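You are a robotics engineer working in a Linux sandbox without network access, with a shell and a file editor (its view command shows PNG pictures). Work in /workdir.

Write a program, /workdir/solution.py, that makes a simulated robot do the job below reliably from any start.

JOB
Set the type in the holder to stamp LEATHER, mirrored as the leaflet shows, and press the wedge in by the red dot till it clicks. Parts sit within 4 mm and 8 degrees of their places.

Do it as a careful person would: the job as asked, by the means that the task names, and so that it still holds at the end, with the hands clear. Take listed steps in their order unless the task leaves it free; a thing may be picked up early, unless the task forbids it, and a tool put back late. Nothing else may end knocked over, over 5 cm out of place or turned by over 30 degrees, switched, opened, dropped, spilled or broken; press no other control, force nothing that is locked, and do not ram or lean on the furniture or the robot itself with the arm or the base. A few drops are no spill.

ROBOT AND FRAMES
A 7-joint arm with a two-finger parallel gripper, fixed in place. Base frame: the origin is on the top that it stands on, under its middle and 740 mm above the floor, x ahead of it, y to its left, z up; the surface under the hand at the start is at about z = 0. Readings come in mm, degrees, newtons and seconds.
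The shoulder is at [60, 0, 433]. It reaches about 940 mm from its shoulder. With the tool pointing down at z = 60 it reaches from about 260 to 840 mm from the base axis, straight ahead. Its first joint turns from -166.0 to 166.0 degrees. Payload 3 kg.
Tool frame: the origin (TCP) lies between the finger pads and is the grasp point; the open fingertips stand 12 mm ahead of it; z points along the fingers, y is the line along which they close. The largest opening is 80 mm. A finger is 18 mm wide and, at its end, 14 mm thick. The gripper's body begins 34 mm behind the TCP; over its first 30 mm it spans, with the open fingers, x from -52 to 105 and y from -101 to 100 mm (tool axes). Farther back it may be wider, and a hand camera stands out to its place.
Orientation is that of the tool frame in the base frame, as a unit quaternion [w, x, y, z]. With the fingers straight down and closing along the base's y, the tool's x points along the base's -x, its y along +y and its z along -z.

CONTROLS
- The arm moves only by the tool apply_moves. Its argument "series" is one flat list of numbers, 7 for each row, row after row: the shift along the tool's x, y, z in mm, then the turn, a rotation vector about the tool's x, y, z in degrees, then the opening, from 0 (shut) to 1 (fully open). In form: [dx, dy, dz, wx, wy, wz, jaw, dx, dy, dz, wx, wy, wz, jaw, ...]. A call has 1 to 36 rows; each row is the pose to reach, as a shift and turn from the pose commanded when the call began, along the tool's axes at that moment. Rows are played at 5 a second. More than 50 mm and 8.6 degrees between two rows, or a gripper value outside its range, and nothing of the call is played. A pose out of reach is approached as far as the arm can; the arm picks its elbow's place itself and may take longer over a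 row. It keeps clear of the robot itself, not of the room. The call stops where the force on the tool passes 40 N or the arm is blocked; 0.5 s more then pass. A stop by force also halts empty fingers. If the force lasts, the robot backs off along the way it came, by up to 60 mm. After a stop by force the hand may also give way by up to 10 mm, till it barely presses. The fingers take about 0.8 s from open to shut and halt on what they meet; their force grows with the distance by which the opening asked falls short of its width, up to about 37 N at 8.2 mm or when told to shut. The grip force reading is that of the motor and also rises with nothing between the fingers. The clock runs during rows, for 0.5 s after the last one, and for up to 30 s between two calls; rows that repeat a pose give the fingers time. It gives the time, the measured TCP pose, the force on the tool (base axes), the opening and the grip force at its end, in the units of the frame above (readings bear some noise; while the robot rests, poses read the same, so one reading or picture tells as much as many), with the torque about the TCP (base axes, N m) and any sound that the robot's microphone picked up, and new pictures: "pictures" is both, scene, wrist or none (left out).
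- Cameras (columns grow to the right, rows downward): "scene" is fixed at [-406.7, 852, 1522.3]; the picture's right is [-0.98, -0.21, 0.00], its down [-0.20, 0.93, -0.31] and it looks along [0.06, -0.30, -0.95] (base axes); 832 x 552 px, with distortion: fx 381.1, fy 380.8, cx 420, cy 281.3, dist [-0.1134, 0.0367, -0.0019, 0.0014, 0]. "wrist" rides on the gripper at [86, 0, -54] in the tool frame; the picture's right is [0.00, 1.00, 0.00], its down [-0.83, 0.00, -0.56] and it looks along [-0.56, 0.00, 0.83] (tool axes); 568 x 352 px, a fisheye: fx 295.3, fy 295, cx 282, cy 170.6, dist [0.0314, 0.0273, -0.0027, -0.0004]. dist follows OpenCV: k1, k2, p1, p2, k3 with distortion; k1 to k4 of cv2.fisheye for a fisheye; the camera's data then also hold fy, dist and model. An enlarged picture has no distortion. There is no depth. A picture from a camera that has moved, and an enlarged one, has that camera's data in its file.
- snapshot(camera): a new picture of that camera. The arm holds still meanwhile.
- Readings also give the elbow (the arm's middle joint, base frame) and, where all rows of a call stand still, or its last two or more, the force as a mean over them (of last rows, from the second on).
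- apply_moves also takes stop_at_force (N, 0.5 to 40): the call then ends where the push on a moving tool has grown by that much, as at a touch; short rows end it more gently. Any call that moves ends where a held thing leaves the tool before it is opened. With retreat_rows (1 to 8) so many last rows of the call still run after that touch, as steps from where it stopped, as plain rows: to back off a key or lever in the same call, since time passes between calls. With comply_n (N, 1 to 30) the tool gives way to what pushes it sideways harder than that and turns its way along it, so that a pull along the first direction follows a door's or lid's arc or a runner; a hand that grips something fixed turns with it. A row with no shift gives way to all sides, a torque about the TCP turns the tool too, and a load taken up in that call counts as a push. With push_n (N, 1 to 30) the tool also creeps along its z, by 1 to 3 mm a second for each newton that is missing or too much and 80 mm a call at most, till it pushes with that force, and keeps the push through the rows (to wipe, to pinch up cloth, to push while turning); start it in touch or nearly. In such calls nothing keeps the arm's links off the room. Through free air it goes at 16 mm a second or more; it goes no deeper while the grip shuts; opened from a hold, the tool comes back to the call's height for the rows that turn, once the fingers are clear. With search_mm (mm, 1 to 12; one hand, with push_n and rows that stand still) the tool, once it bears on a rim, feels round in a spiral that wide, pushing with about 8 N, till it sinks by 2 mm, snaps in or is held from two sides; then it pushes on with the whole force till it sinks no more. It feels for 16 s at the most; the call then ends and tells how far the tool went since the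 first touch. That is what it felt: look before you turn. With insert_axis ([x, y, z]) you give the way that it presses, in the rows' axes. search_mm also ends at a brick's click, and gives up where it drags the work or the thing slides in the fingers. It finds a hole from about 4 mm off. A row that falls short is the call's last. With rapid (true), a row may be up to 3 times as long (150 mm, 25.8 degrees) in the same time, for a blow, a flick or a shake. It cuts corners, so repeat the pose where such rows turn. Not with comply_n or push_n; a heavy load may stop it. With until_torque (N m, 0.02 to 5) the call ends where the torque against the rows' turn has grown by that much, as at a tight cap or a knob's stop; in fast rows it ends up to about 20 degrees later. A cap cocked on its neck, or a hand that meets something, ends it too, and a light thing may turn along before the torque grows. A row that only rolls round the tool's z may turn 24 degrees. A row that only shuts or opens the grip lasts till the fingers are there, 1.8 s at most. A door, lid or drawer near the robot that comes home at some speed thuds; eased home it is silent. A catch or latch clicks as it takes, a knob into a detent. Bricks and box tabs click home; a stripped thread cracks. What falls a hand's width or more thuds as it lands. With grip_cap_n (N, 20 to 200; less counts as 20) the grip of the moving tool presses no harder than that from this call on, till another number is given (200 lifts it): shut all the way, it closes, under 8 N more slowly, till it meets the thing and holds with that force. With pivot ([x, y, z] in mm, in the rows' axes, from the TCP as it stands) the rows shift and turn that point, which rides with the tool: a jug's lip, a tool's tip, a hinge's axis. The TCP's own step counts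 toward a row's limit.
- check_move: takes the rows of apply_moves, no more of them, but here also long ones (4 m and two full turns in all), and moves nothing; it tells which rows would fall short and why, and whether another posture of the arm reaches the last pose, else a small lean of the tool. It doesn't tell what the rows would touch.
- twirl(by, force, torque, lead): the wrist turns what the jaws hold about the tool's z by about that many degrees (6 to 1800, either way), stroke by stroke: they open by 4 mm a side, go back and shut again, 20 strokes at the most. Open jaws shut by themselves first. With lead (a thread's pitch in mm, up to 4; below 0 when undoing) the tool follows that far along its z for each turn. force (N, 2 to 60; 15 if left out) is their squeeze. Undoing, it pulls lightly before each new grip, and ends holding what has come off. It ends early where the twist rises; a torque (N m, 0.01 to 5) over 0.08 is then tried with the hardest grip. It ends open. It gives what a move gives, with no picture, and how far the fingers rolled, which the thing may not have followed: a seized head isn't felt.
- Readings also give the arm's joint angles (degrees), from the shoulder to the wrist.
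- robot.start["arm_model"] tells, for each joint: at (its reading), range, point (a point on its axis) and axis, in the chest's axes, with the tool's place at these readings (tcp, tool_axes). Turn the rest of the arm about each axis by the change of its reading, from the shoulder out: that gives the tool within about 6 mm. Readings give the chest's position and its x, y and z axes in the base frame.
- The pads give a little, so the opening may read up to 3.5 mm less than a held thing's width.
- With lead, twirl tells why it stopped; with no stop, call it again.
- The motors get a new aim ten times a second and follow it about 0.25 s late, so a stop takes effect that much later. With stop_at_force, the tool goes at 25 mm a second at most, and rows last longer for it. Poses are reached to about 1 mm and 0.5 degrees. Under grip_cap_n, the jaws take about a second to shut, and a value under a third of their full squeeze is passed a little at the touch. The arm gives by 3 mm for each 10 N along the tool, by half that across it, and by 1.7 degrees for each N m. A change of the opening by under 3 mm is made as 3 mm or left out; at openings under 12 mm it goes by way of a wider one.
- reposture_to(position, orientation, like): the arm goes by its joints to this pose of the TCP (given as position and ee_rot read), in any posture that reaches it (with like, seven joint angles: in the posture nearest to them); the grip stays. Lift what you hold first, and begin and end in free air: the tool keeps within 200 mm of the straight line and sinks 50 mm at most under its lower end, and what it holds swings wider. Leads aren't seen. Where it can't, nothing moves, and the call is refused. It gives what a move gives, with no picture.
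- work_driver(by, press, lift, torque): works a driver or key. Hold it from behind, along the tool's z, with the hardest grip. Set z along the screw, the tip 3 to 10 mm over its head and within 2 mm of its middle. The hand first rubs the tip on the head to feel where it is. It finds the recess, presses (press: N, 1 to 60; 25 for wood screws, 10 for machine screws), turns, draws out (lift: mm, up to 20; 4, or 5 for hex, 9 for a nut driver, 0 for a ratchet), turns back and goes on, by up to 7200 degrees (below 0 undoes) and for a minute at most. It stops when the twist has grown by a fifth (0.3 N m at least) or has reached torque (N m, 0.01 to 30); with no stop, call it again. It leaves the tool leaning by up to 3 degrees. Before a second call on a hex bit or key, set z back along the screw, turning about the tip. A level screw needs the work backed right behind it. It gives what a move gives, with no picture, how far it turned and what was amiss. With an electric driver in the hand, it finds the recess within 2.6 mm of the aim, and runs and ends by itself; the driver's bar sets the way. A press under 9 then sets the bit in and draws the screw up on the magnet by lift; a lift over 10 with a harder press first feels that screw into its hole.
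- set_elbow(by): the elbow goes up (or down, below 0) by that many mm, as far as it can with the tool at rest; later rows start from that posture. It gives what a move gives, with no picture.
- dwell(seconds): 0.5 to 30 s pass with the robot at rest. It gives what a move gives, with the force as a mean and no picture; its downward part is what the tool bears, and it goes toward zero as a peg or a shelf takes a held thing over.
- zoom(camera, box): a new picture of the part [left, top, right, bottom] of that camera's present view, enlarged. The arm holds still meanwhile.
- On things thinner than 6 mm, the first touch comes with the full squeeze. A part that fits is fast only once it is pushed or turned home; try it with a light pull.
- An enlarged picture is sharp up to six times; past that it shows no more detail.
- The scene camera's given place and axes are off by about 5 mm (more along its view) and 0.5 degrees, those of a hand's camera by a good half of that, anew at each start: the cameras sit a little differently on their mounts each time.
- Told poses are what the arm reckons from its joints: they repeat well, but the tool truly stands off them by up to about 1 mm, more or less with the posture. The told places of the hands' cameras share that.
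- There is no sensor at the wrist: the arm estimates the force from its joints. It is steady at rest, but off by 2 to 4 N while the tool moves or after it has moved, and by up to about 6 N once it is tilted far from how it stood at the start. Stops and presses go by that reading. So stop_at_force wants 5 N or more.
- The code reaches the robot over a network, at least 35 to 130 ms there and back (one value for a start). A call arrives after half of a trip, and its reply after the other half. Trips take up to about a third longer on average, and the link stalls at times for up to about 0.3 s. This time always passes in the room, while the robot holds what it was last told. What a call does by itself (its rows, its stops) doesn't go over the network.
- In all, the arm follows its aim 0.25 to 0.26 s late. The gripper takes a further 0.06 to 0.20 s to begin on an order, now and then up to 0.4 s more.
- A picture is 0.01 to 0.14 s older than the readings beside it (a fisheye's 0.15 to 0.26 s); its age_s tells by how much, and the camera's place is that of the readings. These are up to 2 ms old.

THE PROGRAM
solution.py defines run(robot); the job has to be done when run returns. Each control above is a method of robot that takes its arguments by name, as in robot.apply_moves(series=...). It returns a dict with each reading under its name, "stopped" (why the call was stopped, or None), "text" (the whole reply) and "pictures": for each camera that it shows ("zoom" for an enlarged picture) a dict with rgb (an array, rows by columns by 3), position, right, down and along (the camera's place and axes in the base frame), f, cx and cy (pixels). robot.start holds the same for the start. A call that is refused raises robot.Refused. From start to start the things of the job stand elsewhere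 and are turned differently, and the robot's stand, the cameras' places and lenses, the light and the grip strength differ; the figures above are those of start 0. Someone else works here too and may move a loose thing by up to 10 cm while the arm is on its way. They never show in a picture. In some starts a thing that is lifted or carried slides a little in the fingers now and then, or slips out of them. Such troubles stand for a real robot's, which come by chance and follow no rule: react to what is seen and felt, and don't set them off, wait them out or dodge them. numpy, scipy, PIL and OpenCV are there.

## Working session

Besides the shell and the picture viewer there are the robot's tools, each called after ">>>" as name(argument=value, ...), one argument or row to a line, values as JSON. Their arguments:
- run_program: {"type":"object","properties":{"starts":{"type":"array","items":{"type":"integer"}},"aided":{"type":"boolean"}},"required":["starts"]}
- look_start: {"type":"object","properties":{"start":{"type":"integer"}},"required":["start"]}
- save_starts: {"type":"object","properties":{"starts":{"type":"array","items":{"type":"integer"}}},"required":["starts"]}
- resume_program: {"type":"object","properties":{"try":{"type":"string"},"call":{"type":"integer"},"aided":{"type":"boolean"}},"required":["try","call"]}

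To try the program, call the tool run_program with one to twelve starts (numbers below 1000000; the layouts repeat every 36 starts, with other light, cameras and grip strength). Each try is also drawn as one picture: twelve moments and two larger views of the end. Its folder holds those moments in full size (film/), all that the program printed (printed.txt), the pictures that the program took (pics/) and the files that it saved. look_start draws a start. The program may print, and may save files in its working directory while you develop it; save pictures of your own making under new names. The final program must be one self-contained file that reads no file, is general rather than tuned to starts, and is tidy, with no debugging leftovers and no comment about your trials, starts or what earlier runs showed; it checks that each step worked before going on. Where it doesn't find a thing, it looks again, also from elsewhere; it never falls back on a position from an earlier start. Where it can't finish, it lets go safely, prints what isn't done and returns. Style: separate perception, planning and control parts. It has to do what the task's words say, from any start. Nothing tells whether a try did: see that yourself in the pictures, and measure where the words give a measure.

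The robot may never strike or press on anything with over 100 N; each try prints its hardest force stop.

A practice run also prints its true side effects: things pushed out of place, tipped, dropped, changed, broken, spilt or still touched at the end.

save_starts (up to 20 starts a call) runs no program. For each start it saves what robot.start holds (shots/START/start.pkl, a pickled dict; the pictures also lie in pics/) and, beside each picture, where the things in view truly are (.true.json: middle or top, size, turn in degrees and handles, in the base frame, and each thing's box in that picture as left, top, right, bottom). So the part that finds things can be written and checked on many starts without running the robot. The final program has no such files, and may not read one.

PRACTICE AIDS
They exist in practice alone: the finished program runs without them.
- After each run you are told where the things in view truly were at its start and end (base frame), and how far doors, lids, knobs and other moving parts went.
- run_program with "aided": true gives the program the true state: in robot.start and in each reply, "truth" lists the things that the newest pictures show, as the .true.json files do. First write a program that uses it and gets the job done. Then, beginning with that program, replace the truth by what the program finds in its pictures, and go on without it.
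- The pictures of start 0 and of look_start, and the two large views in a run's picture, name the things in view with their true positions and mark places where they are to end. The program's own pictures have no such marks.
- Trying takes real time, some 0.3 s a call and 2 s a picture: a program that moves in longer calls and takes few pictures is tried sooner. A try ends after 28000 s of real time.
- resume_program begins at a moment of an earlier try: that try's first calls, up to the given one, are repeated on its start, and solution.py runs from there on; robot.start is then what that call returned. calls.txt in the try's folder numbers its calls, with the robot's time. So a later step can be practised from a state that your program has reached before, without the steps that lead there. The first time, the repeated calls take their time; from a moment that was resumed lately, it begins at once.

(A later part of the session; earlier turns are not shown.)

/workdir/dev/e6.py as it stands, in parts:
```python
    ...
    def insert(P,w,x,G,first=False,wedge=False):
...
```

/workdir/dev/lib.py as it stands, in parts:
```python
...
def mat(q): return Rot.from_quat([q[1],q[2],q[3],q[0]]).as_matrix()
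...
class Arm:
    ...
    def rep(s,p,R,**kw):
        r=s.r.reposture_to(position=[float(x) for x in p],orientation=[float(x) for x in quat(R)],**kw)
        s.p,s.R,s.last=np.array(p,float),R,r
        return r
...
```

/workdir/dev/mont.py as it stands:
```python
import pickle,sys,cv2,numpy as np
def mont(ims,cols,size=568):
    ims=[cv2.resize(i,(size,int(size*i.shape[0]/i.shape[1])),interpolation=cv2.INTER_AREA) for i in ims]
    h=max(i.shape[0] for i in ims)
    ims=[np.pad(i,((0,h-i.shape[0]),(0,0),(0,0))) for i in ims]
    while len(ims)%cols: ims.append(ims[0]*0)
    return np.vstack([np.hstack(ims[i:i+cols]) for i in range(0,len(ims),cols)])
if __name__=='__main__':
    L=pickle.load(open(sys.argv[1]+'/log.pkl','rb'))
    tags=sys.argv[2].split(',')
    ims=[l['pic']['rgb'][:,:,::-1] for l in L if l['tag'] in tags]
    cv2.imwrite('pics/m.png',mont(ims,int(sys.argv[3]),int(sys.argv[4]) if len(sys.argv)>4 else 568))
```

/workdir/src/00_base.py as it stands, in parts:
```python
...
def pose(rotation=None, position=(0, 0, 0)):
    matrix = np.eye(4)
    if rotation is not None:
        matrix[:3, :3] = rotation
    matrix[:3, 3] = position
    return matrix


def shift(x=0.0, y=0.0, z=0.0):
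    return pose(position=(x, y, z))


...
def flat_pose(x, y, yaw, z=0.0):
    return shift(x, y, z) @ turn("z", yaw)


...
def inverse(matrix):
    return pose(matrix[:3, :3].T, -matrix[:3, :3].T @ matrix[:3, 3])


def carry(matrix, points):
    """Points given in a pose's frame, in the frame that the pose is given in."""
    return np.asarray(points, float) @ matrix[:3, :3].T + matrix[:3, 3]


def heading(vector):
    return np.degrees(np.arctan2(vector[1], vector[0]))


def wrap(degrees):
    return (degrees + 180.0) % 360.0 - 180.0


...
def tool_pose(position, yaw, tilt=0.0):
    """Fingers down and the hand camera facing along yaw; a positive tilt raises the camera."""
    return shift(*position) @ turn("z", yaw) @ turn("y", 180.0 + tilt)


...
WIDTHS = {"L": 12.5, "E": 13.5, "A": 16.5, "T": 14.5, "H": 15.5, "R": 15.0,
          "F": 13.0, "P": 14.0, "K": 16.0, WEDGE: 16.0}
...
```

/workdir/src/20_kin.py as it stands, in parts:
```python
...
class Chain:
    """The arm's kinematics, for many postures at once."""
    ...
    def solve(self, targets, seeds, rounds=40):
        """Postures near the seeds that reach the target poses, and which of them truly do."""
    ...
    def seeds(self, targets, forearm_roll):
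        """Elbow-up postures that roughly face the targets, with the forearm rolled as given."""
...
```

View /workdir/pics/m.png

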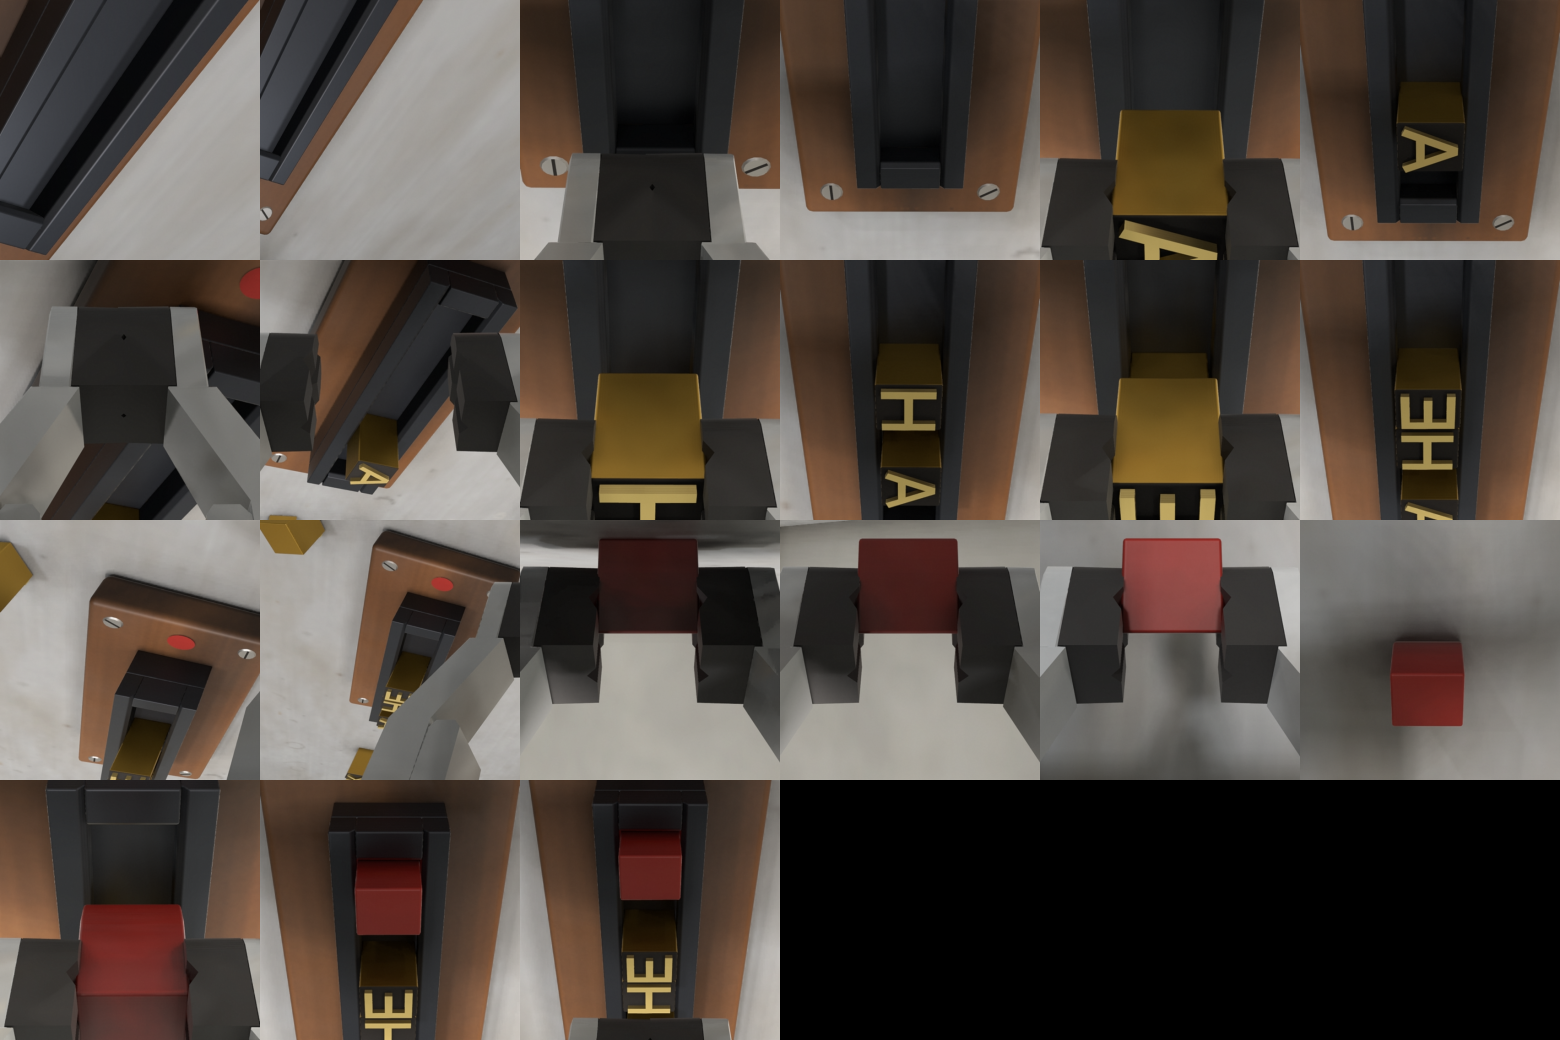

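```bash
cd /workdir && cat > dev/e7.py <<'EOF'
def run(robot):
    a=Arm(robot); ch=Chain(robot.start)
    def extra(r): return [l[:150] for l in r['text'].split('\n') if not l.startswith(('t:','position','ee_rot','ft_','moment','grip','joint','elbow','chest','truth','mean'))]
    def hop(T,rolls=(0,70,-70,130,-130)):
        Ts=np.array([T]*len(rolls))
        q,ok=ch.solve(Ts,ch.seeds(Ts,np.array(rolls))); q=q[ok][0]
        q0=a.last['joint angles']; t0=a.last['t']
        r=a.rep(T[:3,3],T[:3,:3],like=[float(x) for x in q])
        a.p=np.array(r['position']); a.R=mat(r['ee_rot'])
        print('  hop',np.round(q-q0),round(r['t']-t0,1),r['gripper_width'],r['stopped'],extra(r))
        return r
    def can(T):
        Ts=np.array([T]); return ch.solve(Ts,ch.seeds(Ts,np.array([0])))[1][0]
    def go(T,**k): return a.go(T[:3,3],T[:3,:3],**k)
    tr=robot.start['truth']; tr=tr if isinstance(tr,list) else tr['things']
    seen=set()
    for t in tr:
        if 'letter' not in t['name'] or tuple(t['centre']) in seen: continue
        seen.add(tuple(t['centre']))
        n=t['name'].split()[1].upper(); w=WIDTHS[n]; P=flat_pose(*t['centre'][:2],t['yaw'])
        if not 260<np.hypot(t['centre'][0]-60,t['centre'][1])<650 or t['centre'][0]<270: continue
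        Gs=[tool_pose((w/2-9.5,0,22.5),k) for k in (0,180)]
        G=[g for g in Gs if can(P@g)]
        if not G: continue
        G=G[0]
        hop(shift(z=70)@P@G); go(shift(z=70)@P@G,jaw=0.45)
        go(P@G); r=go(P@G,jaw=0,hold=4); print('grip',n,t['centre'],r['gripper_width'],r['grip_force'])
        r=go(shift(z=70)@P@G); print('  lift',r['gripper_width'],extra(r))
        for k in range(2):
            if r['gripper_width']<10: break
            r=hop(tool_pose((420,-150,110),-20+40*k)); 
            if r['gripper_width']<10: break
            r=hop(shift(z=70)@P@G)
        if r['gripper_width']>10:
            go(shift(z=0.5)@P@G); go(shift(z=0.5)@P@G,jaw=0.45,hold=3); go(shift(z=70)@P@G)
        else:
            a.go(a.p,a.R,jaw=0.45,hold=3)
EOF
cat src/00_base.py src/20_kin.py dev/lib.py dev/e7.py > solution.py
```

```text
(no output)
```

>>> run_program(
  starts=[1,2],
  aided=true,
)

```text
start 1: the program ran to its end; ended at 118 s after 64 calls; force stops 0; side effects: none; picture: runs/012_start1/film.png
truly, at the start (base frame, mm): letter l type middle [371.0, 31.0, 12.0], turned 150.0 degrees; letter e type middle [391.0, 93.0, 12.0], turned -172.0 degrees; letter a type middle [623.0, -127.0, 12.0], turned 130.0 degrees; letter t type middle [290.0, -21.0, 12.0], turned -12.0 degrees; letter h type middle [697.0, -440.0, 12.0], turned -80.0 degrees; letter e type middle [570.0, -225.0, 12.0], turned -31.0 degrees; letter r type middle [290.0, 119.0, 12.0], turned -13.0 degrees; locking wedge middle [680.0, -236.0, 8.0], turned -73.0 degrees; letter k type middle [601.0, -283.0, 12.0], turned -51.0 degrees; letter p type middle [601.0, -184.0, 12.0], turned -40.0 degrees
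truly, at the end (base frame, mm): letter l type middle [370.0, 32.0, 12.0], turned 150.0 degrees; letter e type middle [548.0, -27.0, 7.0], turned 125.0 degrees; letter a type middle [623.0, -128.0, 12.0], turned 130.0 degrees; letter t type middle [290.0, -21.0, 12.0], turned -12.0 degrees; letter e type middle [601.0, -231.0, 7.0], turned 158.0 degrees; letter r type middle [290.0, 119.0, 12.0], turned -13.0 degrees; locking wedge middle [680.0, -236.0, 8.0], turned -73.0 degrees; letter p type middle [601.0, -184.0, 12.0], turned -40.0 degrees; letter k type middle [600.0, -282.0, 12.0], turned -51.0 degrees; stamp leaflet middle [570.0, 136.0, 133.0], turned -46.0 degrees; letter f type middle [247.0, 71.0, 12.0], turned -48.0 degrees
  hop [ 58.  30.   2.  19.   0. -49. -91.] 2.9 80.0 None []
grip L [371.0, 31.0, 12.0] 17.1 32.8
  lift 17.1 []
  hop [-29.  -1.   3. -11.   9.  12. 135.] 3.9 17.1 None []
  hop [  29.    1.   -0.   11.    0.  -12. -142.] 4.1 17.1 None []
  hop [-29.  -1.   3. -11.   7.  12.  96.] 3.1 17.1 None []
  hop [  28.    1.    0.   11.   -0.  -12. -102.] 3.2 17.1 None []
  hop [ 10.   1.   1.  -5.   4.   4. -31.] 1.3 36.1 None []
grip E [391.0, 93.0, 12.0] 17.3 32.8
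  lift 17.3 []
  hop [-38.  -2.   2.  -6.  10.   8. 162.] 4.6 17.3 None []
  hop [  37.    2.    0.    6.   -1.   -7. -169.] 4.6 17.3 None []
  hop [-37.  -2.   2.  -6.  12.   8. 120.] 3.0 0.0 the held thing left the tool; the commanded pose is now the measured one ['stopped: the held thing left the tool; the commanded pose is now the measured one']
  hop [  3.  18.   0. -38.   2.  21. -76.] 2.6 35.9 None []
grip A [623.0, -127.0, 12.0] 17.3 33.4
  lift 17.3 []
  hop [ -7. -18.  -2.  37.   4. -19. 137.] 4.0 17.3 None []
  hop [   9.   18.    0.  -37.   -0.   19. -140.] 4.0 17.3 None []
  hop [ -8. -18.  -2.  37.   3. -19.  98.] 3.1 17.3 None []
  hop [  8.  18.   1. -37.  -3.  19. -98.] 3.0 17.3 None []
  hop [ -9.  -2.  -1.   5.   2.  -3. 149.] 4.3 36.3 None []
grip E [570.0, -225.0, 12.0] 17.3 33.2
  lift 18.2 []
  hop [  0. -16.   1.  32.  -1. -16. -10.] 0.6 0.0 the held thing left the tool; the commanded pose is now the measured one ['stopped: the held thing left the tool; the commanded pose is now the measured one']
  hop [ -5.   6.   1. -12.  -1.   7.  16.] 1.1 35.9 None []
grip K [601.0, -283.0, 12.0] 17.3 32.9
  lift 17.3 []
  hop [  4. -21.   1.  44.  -1. -23. -26.] 1.9 17.3 None []
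  hop [ -5.  21.  -0. -44.   1.  23.  25.] 2.0 17.3 None []
  hop [  4. -21.   0.  44.  -1. -23. -65.] 2.3 17.3 None []
  hop [ -5.  21.  -0. -44.  -2.  23.  68.] 2.4 17.3 None []
  hop [ 8. -4.  1.  9. -2. -5. -1.] 1.0 36.3 None []
grip P [601.0, -184.0, 12.0] 17.3 33.5
  lift 17.3 []
  hop [ -3. -17.  -0.  35.   1. -18. -24.] 1.7 17.3 None []
  hop [  3.  17.   0. -35.  -1.  18.  25.] 1.8 17.3 None []
  hop [ -4. -17.   0.  35.  -1. -18. -63.] 2.2 17.3 None []
  hop [  4.  17.   0. -35.   0.  18.  64.] 2.3 17.3 None []

start 2: the program ran to its end; ended at 123 s after 72 calls; force stops 0; side effects: none; picture: runs/012_start2/film.png
truly, at the start (base frame, mm): letter l type middle [138.0, -195.0, 12.0], turned 138.0 degrees; letter e type middle [307.0, -127.0, 12.0], turned -8.0 degrees; letter a type middle [617.0, -225.0, 12.0], turned -92.0 degrees; letter t type middle [339.0, -301.0, 12.0], turned 50.0 degrees; letter h type middle [641.0, -118.0, 12.0], turned 122.0 degrees; letter e type middle [577.0, -196.0, 12.0], turned 29.0 degrees; letter r type middle [166.0, -274.0, 12.0], turned 143.0 degrees; locking wedge middle [667.0, -19.0, 8.0], turned -145.0 degrees; letter f type middle [175.0, -225.0, 12.0], turned -3.0 degrees; letter p type middle [605.0, -155.0, 12.0], turned 5.0 degrees; stamp leaflet middle [391.0, 71.0, 133.0], turned 3.0 degrees; letter k type middle [675.0, -225.0, 12.0], turned -6.0 degrees
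truly, at the end (base frame, mm): letter l type middle [138.0, -195.0, 12.0], turned 138.0 degrees; letter e type middle [309.0, -128.0, 12.0], turned -8.0 degrees; letter a type middle [617.0, -224.0, 12.0], turned -92.0 degrees; letter t type middle [339.0, -301.0, 12.0], turned 50.0 degrees; letter h type middle [641.0, -118.0, 12.0], turned 122.0 degrees; letter e type middle [577.0, -197.0, 12.0], turned 29.0 degrees; letter r type middle [166.0, -274.0, 12.0], turned 143.0 degrees; locking wedge middle [667.0, -19.0, 8.0], turned -145.0 degrees; letter p type middle [605.0, -156.0, 12.0], turned 5.0 degrees; letter k type middle [675.0, -225.0, 12.0], turned -6.0 degrees; stamp leaflet middle [391.0, 71.0, 133.0], turned 3.0 degrees; letter f type middle [175.0, -225.0, 12.0], turned -3.0 degrees
  hop [ 27.  34. -14.  18. -24. -53.  46.] 2.0 80.0 None []
grip E [307.0, -127.0, 12.0] 17.2 24.2
  lift 17.2 []
  hop [ -3.  -1.  13. -16.  22.  18.  -0.] 1.3 17.2 None []
  hop [  3.   2. -14.  16. -24. -18.   1.] 1.4 17.2 None []
  hop [ -5.  -2.  16. -16.  27.  18. -45.] 1.8 17.2 None []
  hop [  5.   2. -15.  16. -23. -18.  41.] 1.7 17.2 None []
  hop [ -2.  19.  13. -58.  22.  40.  72.] 2.5 36.3 None []
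grip A [617.0, -225.0, 12.0] 17.6 23.5
  lift 17.6 []
  hop [ -1. -20.   0.  41.  -0. -21. -72.] 2.5 17.6 None []
  hop [  2.  20.  -0. -42.   3.  22.  70.] 2.6 17.6 None []
  hop [  -0.  -20.   -1.   42.    1.  -22. -113.] 3.4 17.6 None []
  hop [  0.  20.   0. -42.   0.  21. 112.] 3.5 17.6 None []
  hop [ -26.  -15.    0.   37.   -1.  -22. -167.] 4.7 36.3 None []
grip T [339.0, -301.0, 12.0] 17.2 23.6
  lift 17.2 []
  hop [26. -5. -0.  5.  3.  0. 92.] 3.0 17.2 None []
  hop [-25.   5.   0.  -5.   0.  -0. -95.] 3.0 17.2 None []
  hop [26. -5. -0.  5.  2. -0. 53.] 2.0 17.2 None []
  hop [-26.   5.   0.  -5.  -2.  -0. -53.] 2.2 17.2 None []
  hop [ 37.  15.  -0. -36.   2.  21. -38.] 1.8 36.3 None []
grip H [641.0, -118.0, 12.0] 17.6 24.4
  lift 17.6 []
  hop [ -9. -20.  -2.  40.   4. -21. 128.] 3.8 17.6 None []
  hop [   9.   20.    1.  -40.   -3.   21. -129.] 3.9 17.6 None []
  hop [ -9. -20.  -2.  40.   3. -21.  89.] 2.8 17.6 None []
  hop [ 10.  20.   0. -40.  -1.  21. -90.] 3.0 17.6 None []
  hop [-7. -4. -2.  9.  3. -5. 82.] 2.8 36.3 None []
grip E [577.0, -196.0, 12.0] 17.2 24.1
  lift 17.2 []
  hop [ -1. -15.  -1.  31.   1. -16.  47.] 1.9 17.2 None []
  hop [  2.  15.  -0. -31.  -1.  16. -47.] 1.9 17.2 None []
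  hop [ -1. -15.  -0.  31.   1. -16.   6.] 1.7 17.2 None []
  hop [  1.  15.  -0. -31.  -1.  16.  -6.] 1.6 17.2 None []
  hop [ 5.  1. -0. -3.  0.  2. 29.] 1.4 36.3 None []
grip P [605.0, -155.0, 12.0] 17.2 24.3
  lift 17.2 []
  hop [ -6. -17.  -0.  34.  -0. -17.  19.] 1.8 17.2 None []
  hop [  5.  17.   1. -34.  -2.  17. -17.] 1.7 17.2 None []
  hop [ -7. -17.   0.  34.  -0. -18. -22.] 1.8 17.2 None []
  hop [  8.  17.  -1. -34.   2.  18.  20.] 1.7 17.2 None []
```

```bash
cd /workdir && python3 - <<'EOF'
s=open('dev/e7.py').read()
s=s.replace("tool_pose((w/2-9.5,0,22.5),k)","tool_pose((0,0,15.5),k)")
s=s.replace("""        return r
    def can""","""        if r['gripper_width']<25: rel()
        return r
    def rel():
        r=robot.snapshot(camera='wrist'); tr=r['truth']; tr=tr if isinstance(tr,list) else tr['things']
        T=pose(mat(r['ee_rot']),r['position'])
        t=min(tr,key=lambda t:np.linalg.norm(np.array(t['centre'])-T[:3,3]))
        print('      in hand',t['name'],carry(inverse(T),t['centre']).round(1),round(wrap(t['yaw']-heading(-T[:3,0]))),t['tilt'])
    def can""")
s=s.replace("print('  lift',r['gripper_width'],extra(r))","print('  lift',r['gripper_width'],extra(r)); rel()")
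s=s.replace("go(shift(z=0.5)@P@G); go(shift(z=0.5)@P@G,jaw=0.45,hold=3); go(shift(z=70)@P@G)","go(shift(z=16)@P@G); go(P@G,step=2,stop_at_force=5); a.go(a.p,a.R,jaw=0.45,hold=3); go(shift(z=70)@P@G)")
s=s.replace("if not 260<","if not 200<")
open('dev/e8.py','w').write(s)
EOF
cat src/00_base.py src/20_kin.py dev/lib.py dev/e8.py > solution.py
```

```text
(no output)
```

>>> run_program(
  starts=[1],
  aided=true,
)

```text
start 1: the program crashed; ended at 8 s after 6 calls; force stops 0; side effects: ty l0 is still touched; picture: runs/013_start1/film.png
truly, at the start (base frame, mm): letter l type middle [371.0, 31.0, 12.0], turned 150.0 degrees; letter e type middle [391.0, 93.0, 12.0], turned -172.0 degrees; letter a type middle [623.0, -127.0, 12.0], turned 130.0 degrees; letter t type middle [290.0, -21.0, 12.0], turned -12.0 degrees; letter h type middle [697.0, -440.0, 12.0], turned -80.0 degrees; letter e type middle [570.0, -225.0, 12.0], turned -31.0 degrees; letter r type middle [290.0, 119.0, 12.0], turned -13.0 degrees; locking wedge middle [680.0, -236.0, 8.0], turned -73.0 degrees; letter k type middle [601.0, -283.0, 12.0], turned -51.0 degrees; letter p type middle [601.0, -184.0, 12.0], turned -40.0 degrees
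truly, at the end (base frame, mm): letter l type middle [370.0, 31.0, 82.0], turned 150.0 degrees; letter e type middle [391.0, 93.0, 12.0], turned -172.0 degrees; letter a type middle [623.0, -127.0, 12.0], turned 130.0 degrees; letter t type middle [290.0, -21.0, 12.0], turned -12.0 degrees; letter h type middle [697.0, -440.0, 12.0], turned -80.0 degrees; letter r type middle [290.0, 119.0, 12.0], turned -13.0 degrees; locking wedge middle [680.0, -236.0, 8.0], turned -73.0 degrees; letter f type middle [247.0, 71.0, 12.0], turned -48.0 degrees; stamp leaflet middle [570.0, 136.0, 133.0], turned -46.0 degrees
  hop [ 58.  32.   2.  19.   0. -51. -91.] 2.9 80.0 None []
grip L [371.0, 31.0, 12.0] 17.5 32.7
  lift 17.5 []
Traceback (most recent call last):
  File "solution.py", line 384, in run
    r=go(shift(z=70)@P@G); print('  lift',r['gripper_width'],extra(r)); rel()
                                                                        ~~~^^
  File "solution.py", line 365, in rel
    T=pose(mat(r['ee_rot']),r['position'])
               ~^^^^^^^^^^
KeyError: 'ee_rot'
```

```bash
cd /workdir && cut -c1-130 runs/013_start1/printed.txt | head -70
```

```text
  hop [ 58.  32.   2.  19.   0. -51. -91.] 2.9 80.0 None []
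grip L [371.0, 31.0, 12.0] 17.5 32.7
  lift 17.5 []
Traceback (most recent call last):
  File "solution.py", line 384, in run
    r=go(shift(z=70)@P@G); print('  lift',r['gripper_width'],extra(r)); rel()
                                                                        ~~~^^
  File "solution.py", line 365, in rel
    T=pose(mat(r['ee_rot']),r['position'])
               ~^^^^^^^^^^
KeyError: 'ee_rot'
```

```bash
cd /workdir && sed -i "s/T=pose(mat(r\['ee_rot'\]),r\['position'\])/T=pose(mat(a.last['ee_rot']),a.last['position'])/" dev/e8.py && cat src/00_base.py src/20_kin.py dev/lib.py dev/e8.py > solution.py
```

```text
(no output)
```

>>> run_program(
  starts=[1],
  aided=true,
)

```text
start 1: the program ran to its end; ended at 141 s after 108 calls; force stops 0; side effects: none; picture: runs/014_start1/film.png
truly, at the start (base frame, mm): letter l type middle [371.0, 31.0, 12.0], turned 150.0 degrees; letter e type middle [391.0, 93.0, 12.0], turned -172.0 degrees; letter a type middle [623.0, -127.0, 12.0], turned 130.0 degrees; letter t type middle [290.0, -21.0, 12.0], turned -12.0 degrees; letter h type middle [697.0, -440.0, 12.0], turned -80.0 degrees; letter e type middle [570.0, -225.0, 12.0], turned -31.0 degrees; letter r type middle [290.0, 119.0, 12.0], turned -13.0 degrees; locking wedge middle [680.0, -236.0, 8.0], turned -73.0 degrees; letter k type middle [601.0, -283.0, 12.0], turned -51.0 degrees; letter p type middle [601.0, -184.0, 12.0], turned -40.0 degrees
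truly, at the end (base frame, mm): letter l type middle [355.0, 38.0, 6.0], turned -34.0 degrees; letter e type middle [391.0, 40.0, 7.0], turned -100.0 degrees; letter a type middle [516.0, -148.0, 26.0], turned 46.0 degrees; letter t type middle [290.0, -21.0, 12.0], turned -12.0 degrees; letter e type middle [570.0, -226.0, 12.0], turned -31.0 degrees; letter r type middle [291.0, 118.0, 12.0], turned -13.0 degrees; locking wedge middle [680.0, -236.0, 8.0], turned -73.0 degrees; letter p type middle [601.0, -184.0, 12.0], turned -40.0 degrees; letter k type middle [601.0, -283.0, 12.0], turned -51.0 degrees; stamp leaflet middle [570.0, 136.0, 133.0], turned -46.0 degrees; letter f type middle [247.0, 71.0, 12.0], turned -48.0 degrees
 measured one']
      in hand letter a type [-7.9 -5.8 73. ] 5 0
  hop [ -5.   9.  -1. -18.   1.   9.  66.] 2.3 35.9 None []
grip E [570.0, -225.0, 12.0] 17.7 32.5
  lift 17.7 []
      in hand letter e type [-0.5 -0.3  4.4] 0 0
  hop [  1. -17.   0.  33.  -1. -16. -10.] 1.8 17.5 None []
      in hand letter e type [-0.6 -0.1  4.8] 0 0
  hop [ -0.  17.  -0. -33.   3.  16.   7.] 1.7 17.5 None []
      in hand letter e type [ 0.2 -0.6  5.5] 0 1
  hop [  0. -17.   1.  33.  -2. -16. -49.] 2.0 17.5 None []
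      in hand letter e type [-0.2 -0.5  4.7] 0 0
  hop [ -2.  17.   0. -33.  -0.  16.  50.] 2.0 17.5 None []
      in hand letter e type [-1.   0.   5.3] 0 1
STOP stopped in row 8: the force on the tool 
  hop [ 70. -10. -26.  48. -41. -39.  66.] 2.7 36.5 None []
grip R [290.0, 119.0, 12.0] 17.7 33.3
  lift 17.7 []
      in hand letter r type [-1.4 -0.4  4. ] 0 0
  hop [-58.  -4.  13. -17.  20.  22. -58.] 2.4 17.7 None []
      in hand letter r type [-1.5  0.   4.4] 0 1
  hop [ 70.   7. -27.  15. -38. -23.  75.] 3.0 17.7 None []
      in hand letter r type [-0.8  0.2  4. ] 0 0
  hop [ -69.   -7.   27.  -15.   39.   24. -115.] 3.5 17.7 None []
      in hand letter r type [-0.5 -0.2  4. ] 0 0
  hop [ 70.   7. -28.  15. -39. -24. 116.] 3.6 17.7 None []
      in hand letter r type [-1.  -0.1  4. ] 0 0
  hop [-69.  17.  21. -61.  30.  45. -41.] 2.7 35.5 None []
grip K [601.0, -283.0, 12.0] 17.7 32.6
  lift 17.7 []
      in hand letter k type [-0.9  0.4  3.1] 0 0
  hop [  4. -22.   1.  44.  -2. -22. -25.] 2.2 17.7 None []
      in hand letter k type [-0.2  0.3  4.2] 0 0
  hop [ -6.  22.   1. -45.  -0.  22.  26.] 2.1 17.7 None []
      in hand letter k type [-0.3 -0.3  4.2] 0 0
  hop [  4. -22.   1.  45.  -1. -23. -65.] 2.3 17.7 None []
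      in hand letter k type [ 0.2 -0.3  3.8] 0 0
  hop [ -5.  22.  -0. -45.  -1.  23.  67.] 2.4 17.7 None []
      in hand letter k type [0.2 0.1 3.4] 0 0
  hop [ 8. -4.  1.  9. -2. -5. -1.] 1.8 35.5 None []
grip P [601.0, -184.0, 12.0] 17.7 32.9
  lift 17.7 []
      in hand letter p type [ 0.5 -0.   3.5] 0 0
  hop [ -4. -18.  -0.  36.   0. -18. -25.] 1.8 17.7 None []
      in hand letter p type [ 0.9 -0.5  3.5] 0 0
  hop [  4.  18.  -0. -36.   0.  17.  23.] 1.9 17.7 None []
      in hand letter p type [ 0.6 -0.4  3.9] 0 0
  hop [ -4. -18.   0.  36.  -1. -18. -63.] 2.3 17.7 None []
      in hand letter p type [1.  0.  3.3] 0 0
  hop [  4.  18.  -0. -36.   0.  18.  64.] 2.3 17.7 None []
      in hand letter p type [ 0.7 -0.4  3.4] 0 0
```

```bash
cd /workdir && grep -v "^  hop" runs/014_start1/printed.txt | cut -c1-130 | head -70;  grep  "left the" runs/014_start1/printed.txt | cut -c1-100
```

```text
grip L [371.0, 31.0, 12.0] 17.5 32.7
  lift 17.5 []
      in hand letter l type [ 0.1 -0.5  2.4] 0 0
      in hand letter l type [-0.2  0.1  3.1] 0 0
      in hand letter l type [-0.7  0.4  3.4] 0 0
      in hand letter l type [-0.1 -0.1  2.9] 0 0
      in hand letter l type [-0.3  0.3  3. ] 0 0
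grip E [391.0, 93.0, 12.0] 17.7 33.2
  lift 17.7 []
      in hand letter e type [ 0.1 -0.1  3.4] 0 0
      in hand letter e type [-63.5  58.7  90.4] -173 90
grip A [623.0, -127.0, 12.0] 17.7 33.0
  lift 17.7 []
      in hand letter a type [ 1.2 -0.3  4.1] 0 0
      in hand letter a type [-7.9 -5.8 73. ] 5 0
grip E [570.0, -225.0, 12.0] 17.7 32.5
  lift 17.7 []
      in hand letter e type [-0.5 -0.3  4.4] 0 0
      in hand letter e type [-0.6 -0.1  4.8] 0 0
      in hand letter e type [ 0.2 -0.6  5.5] 0 1
      in hand letter e type [-0.2 -0.5  4.7] 0 0
      in hand letter e type [-1.   0.   5.3] 0 1
STOP stopped in row 8: the force on the tool 
grip R [290.0, 119.0, 12.0] 17.7 33.3
  lift 17.7 []
      in hand letter r type [-1.4 -0.4  4. ] 0 0
      in hand letter r type [-1.5  0.   4.4] 0 1
      in hand letter r type [-0.8  0.2  4. ] 0 0
      in hand letter r type [-0.5 -0.2  4. ] 0 0
      in hand letter r type [-1.  -0.1  4. ] 0 0
grip K [601.0, -283.0, 12.0] 17.7 32.6
  lift 17.7 []
      in hand letter k type [-0.9  0.4  3.1] 0 0
      in hand letter k type [-0.2  0.3  4.2] 0 0
      in hand letter k type [-0.3 -0.3  4.2] 0 0
      in hand letter k type [ 0.2 -0.3  3.8] 0 0
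      in hand letter k type [0.2 0.1 3.4] 0 0
grip P [601.0, -184.0, 12.0] 17.7 32.9
  lift 17.7 []
      in hand letter p type [ 0.5 -0.   3.5] 0 0
      in hand letter p type [ 0.9 -0.5  3.5] 0 0
      in hand letter p type [ 0.6 -0.4  3.9] 0 0
      in hand letter p type [1.  0.  3.3] 0 0
      in hand letter p type [ 0.7 -0.4  3.4] 0 0
  hop [-38.  -4.   3.  -5.  14.   9. 159.] 3.0 0.0 the held thing left the tool; the commanded pose 
  hop [ -8. -19.  -2.  37.   3. -18. 138.] 2.9 0.0 the held thing left the tool; the commanded pose 
```

```bash
cd /workdir && python3 dev/stats.py | sed 's/array//g; s/np.float64//g' | cut -c1-170; python3 - <<'EOF'
import pickle
s=pickle.load(open('/workdir/shots/1/start.pkl','rb'))
print(s.keys()); print({k:v for k,v in s['pictures']['wrist'].items() if k!='rgb'})
L=pickle.load(open('/workdir/runs/011_start1/log.pkl','rb'))
print({k:v for k,v in L[0]['pic'].items() if k!='rgb'})
EOF
```

```text
0 [244  48] -90 r 190 rel -105 base [  48. -184.] rng [245. 370. 398.] letter h  mind 45.0 [(([-54., 237.]), -5)]
1 [432 -80] -45 r 381 rel -33 base [-320. -206.] rng [231. 663. 774.] letter h  mind 51.0 []
2 [ 420 -204] 0 r 414 rel 30 base [-360.  204.] rng [210. 601. 607.] locking w mind 48.0 [(([-29., 275.]), 3)]
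3 [488 236] -5 r 489 rel -34 base [-406. -272.] rng [367. 767. 796.] locking w mind 67.0 []
4 [464 252] 0 r 476 rel -32 base [-404. -252.] rng [359. 645. 681.] letter h  mind 41.0 [(([123., 275.]), -11)]
5 [480 248] 0 r 488 rel -31 base [-420. -248.] rng [247. 777. 815.] letter a  mind 46.0 [(([-40., 224.]), -3)]
6 [ 504 -160] -45 r 472 rel -25 base [-427. -201.] rng [297. 676. 723.] letter h  mind 56.0 [(([119., 264.]), 7)]
7 [ 512 -168] -45 r 482 rel -25 base [-438. -201.] rng [212. 675. 785.] letter a  mind 43.0 [(([-43., 288.]), -2)]
8 [ 508 -164] -45 r 477 rel -25 base [-433. -201.] rng [228. 719. 764.] locking w mind 55.0 [(([-88., 265.]), 14)]
9 [ 448 -152] -50 r 417 rel -29 base [-366. -200.] rng [302. 766. 821.] letter h  mind 56.0 []
10 [428 212] 0 r 425 rel -30 base [-368. -212.] rng [292. 665. 743.] locking w mind 73.0 [(([ 20., 233.]), 10)]
11 [ 476 -156] 0 r 444 rel 21 base [-416.  156.] rng [222. 660. 709.] letter h  mind 56.0 [(([  7., 231.]), 16)]
12 [ 496 -172] -45 r 469 rel -23 base [-430. -187.] rng [224. 813. 833.] letter h  mind 62.0 []
13 [ 260 -380] -45 r 429 rel 17 base [-410.  127.] rng [215. 729. 821.] letter h  mind 37.0 [(([-76., 267.]), -5)]
14 [ 504 -168] -45 r 475 rel -24 base [-433. -195.] rng [189. 729. 754.] letter h  mind 43.0 [(([ 69., 302.]), -6)]
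15 [ 484 -144] 0 r 448 rel 19 base [-424.  144.] rng [231. 617. 824.] letter h  mind 34.0 []
16 [328 192] 0 r 330 rel -36 base [-268. -192.] rng [174. 678. 724.] letter h  mind 48.0 [(([-23., 269.]), 6)]
17 [ 512 -164] -45 r 481 rel -25 base [-436. -204.] rng [255. 749. 820.] locking w mind 44.0 [(([-12., 310.]), 4)]
18 [ 240 -476] -90 r 509 rel -21 base [-476. -180.] rng [231. 683. 828.] locking w mind 45.0 []
19 [ 248 -428] -90 r 467 rel -24 base [-428. -188.] rng [285. 766. 795.] locking w mind 78.0 []
20 [ 480 -140] 0 r 443 rel 18 base [-420.  140.] rng [228. 691. 723.] letter h  mind 40.0 [(([106., 223.]), 2)]
21 [ 308 -368] -45 r 444 rel 11 base [-436.   85.] rng [197. 701. 733.] letter h  mind 40.0 [(([-69., 289.]), 1)]
22 [ 500 -168] -45 r 471 rel -24 base [-430. -192.] rng [233. 784. 824.] letter h  mind 86.0 []
23 [444 -96] -45 r 396 rel -31 base [-339. -204.] rng [239. 686. 764.] letter h  mind 46.0 [(([ 81., 251.]), 1)]
24 [ 192 -372] -90 r 395 rel -20 base [-372. -132.] rng [230. 681. 728.] letter h  mind 45.0 [(([ 62., 314.]), -1)]
25 [252 -60] -90 r 201 rel -73 base [ -60. -192.] rng [192. 449. 486.] locking w mind 62.0 []
26 [364 -20] -45 r 305 rel -41 base [-229. -201.] rng [143. 610. 699.] letter h  mind 73.0 []
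27 [152 476] 90 r 485 rel 11 base [-476.   92.] rng [271. 701. 718.] letter a  mind 52.0 [(([ 45., 299.]), -3)]
28 [ 472 -160] 0 r 442 rel 21 base [-412.  160.] rng [226. 763. 784.] letter h  mind 44.0 []
29 [ 504 -160] -45 r 472 rel -25 base [-427. -201.] rng [223. 669. 776.] locking w mind 62.0 [(([ 91., 317.]), 2)]
30 [ 240 -480] -90 r 513 rel -21 base [-480. -180.] rng [194. 735. 761.] locking w mind 44.0 [(([  1., 314.]), -1)]
31 [476 -44] 0 r 418 rel 6 base [-416.   44.] rng [211. 647. 834.] letter h  mind 54.0 [(([ 72., 252.]), 2)]
32 [164 468] 85 r 479 rel 8 base [-475.   63.] rng [211. 695. 821.] letter h  mind 43.0 [(([ 16., 237.]), 4)]
33 [ 504 -176] -45 r 478 rel -23 base [-438. -190.] rng [205. 732. 785.] letter h  mind 40.0 []
34 [492 244] 0 r 496 rel -29 base [-432. -244.] rng [229. 759. 817.] locking w mind 51.0 [(([ 42., 253.]), -2)]
35 [ 508 -172] -45 r 480 rel -24 base [-438. -195.] rng [206. 685. 754.] locking w mind 53.0 []
[-425. -240.] [441.94173824 196.57568517]
dict_keys(['stopped', 'text', 't', 'position', 'ee_rot', 'ft_force', 'moment', 'gripper_width', 'grip_force', 'joint angles', 'elbow', 'chest position', 'chest axes', 'pictures', 'arm_model'])
{'position': array([ 238. , -360.1,  368.7]), 'right': array([-2.e-03,  1.e+00, -5.e-04]), 'down': array([0.8267, 0.0019, 0.5627]), 'along': array([ 5.627e-01,  7.000e-04, -8.267e-01]), 'f': 295.3, 'cx': 282.0, 'cy': 170.6, 'fy': 295.0, 'dist': array([ 0.0314,  0.0273, -0.0027, -0.0004]), 'model': 'fisheye', 'age_s': 0.239}
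{'position': array([447.6, -13.9, 113.9]), 'right': array([-0.4992, -0.8665, -0.001 ]), 'down': array([-0.718 ,  0.413 ,  0.5603]), 'along': array([-0.4851,  0.2803, -0.8283]), 'f': 629.7, 'cx': -394.6, 'cy': 631.4, 'age_s': 0.229}
```

```bash
cd /workdir && python3 - <<'EOF'
import sys; sys.path.insert(0,'dev')
from mont import mont
import cv2
ims=[cv2.imread(f'shots/{s}/pics/000_wrist.png') for s in range(36)]
cv2.imwrite('pics/m.png',mont(ims,6,320))
EOF
```

```text
(no output)
```

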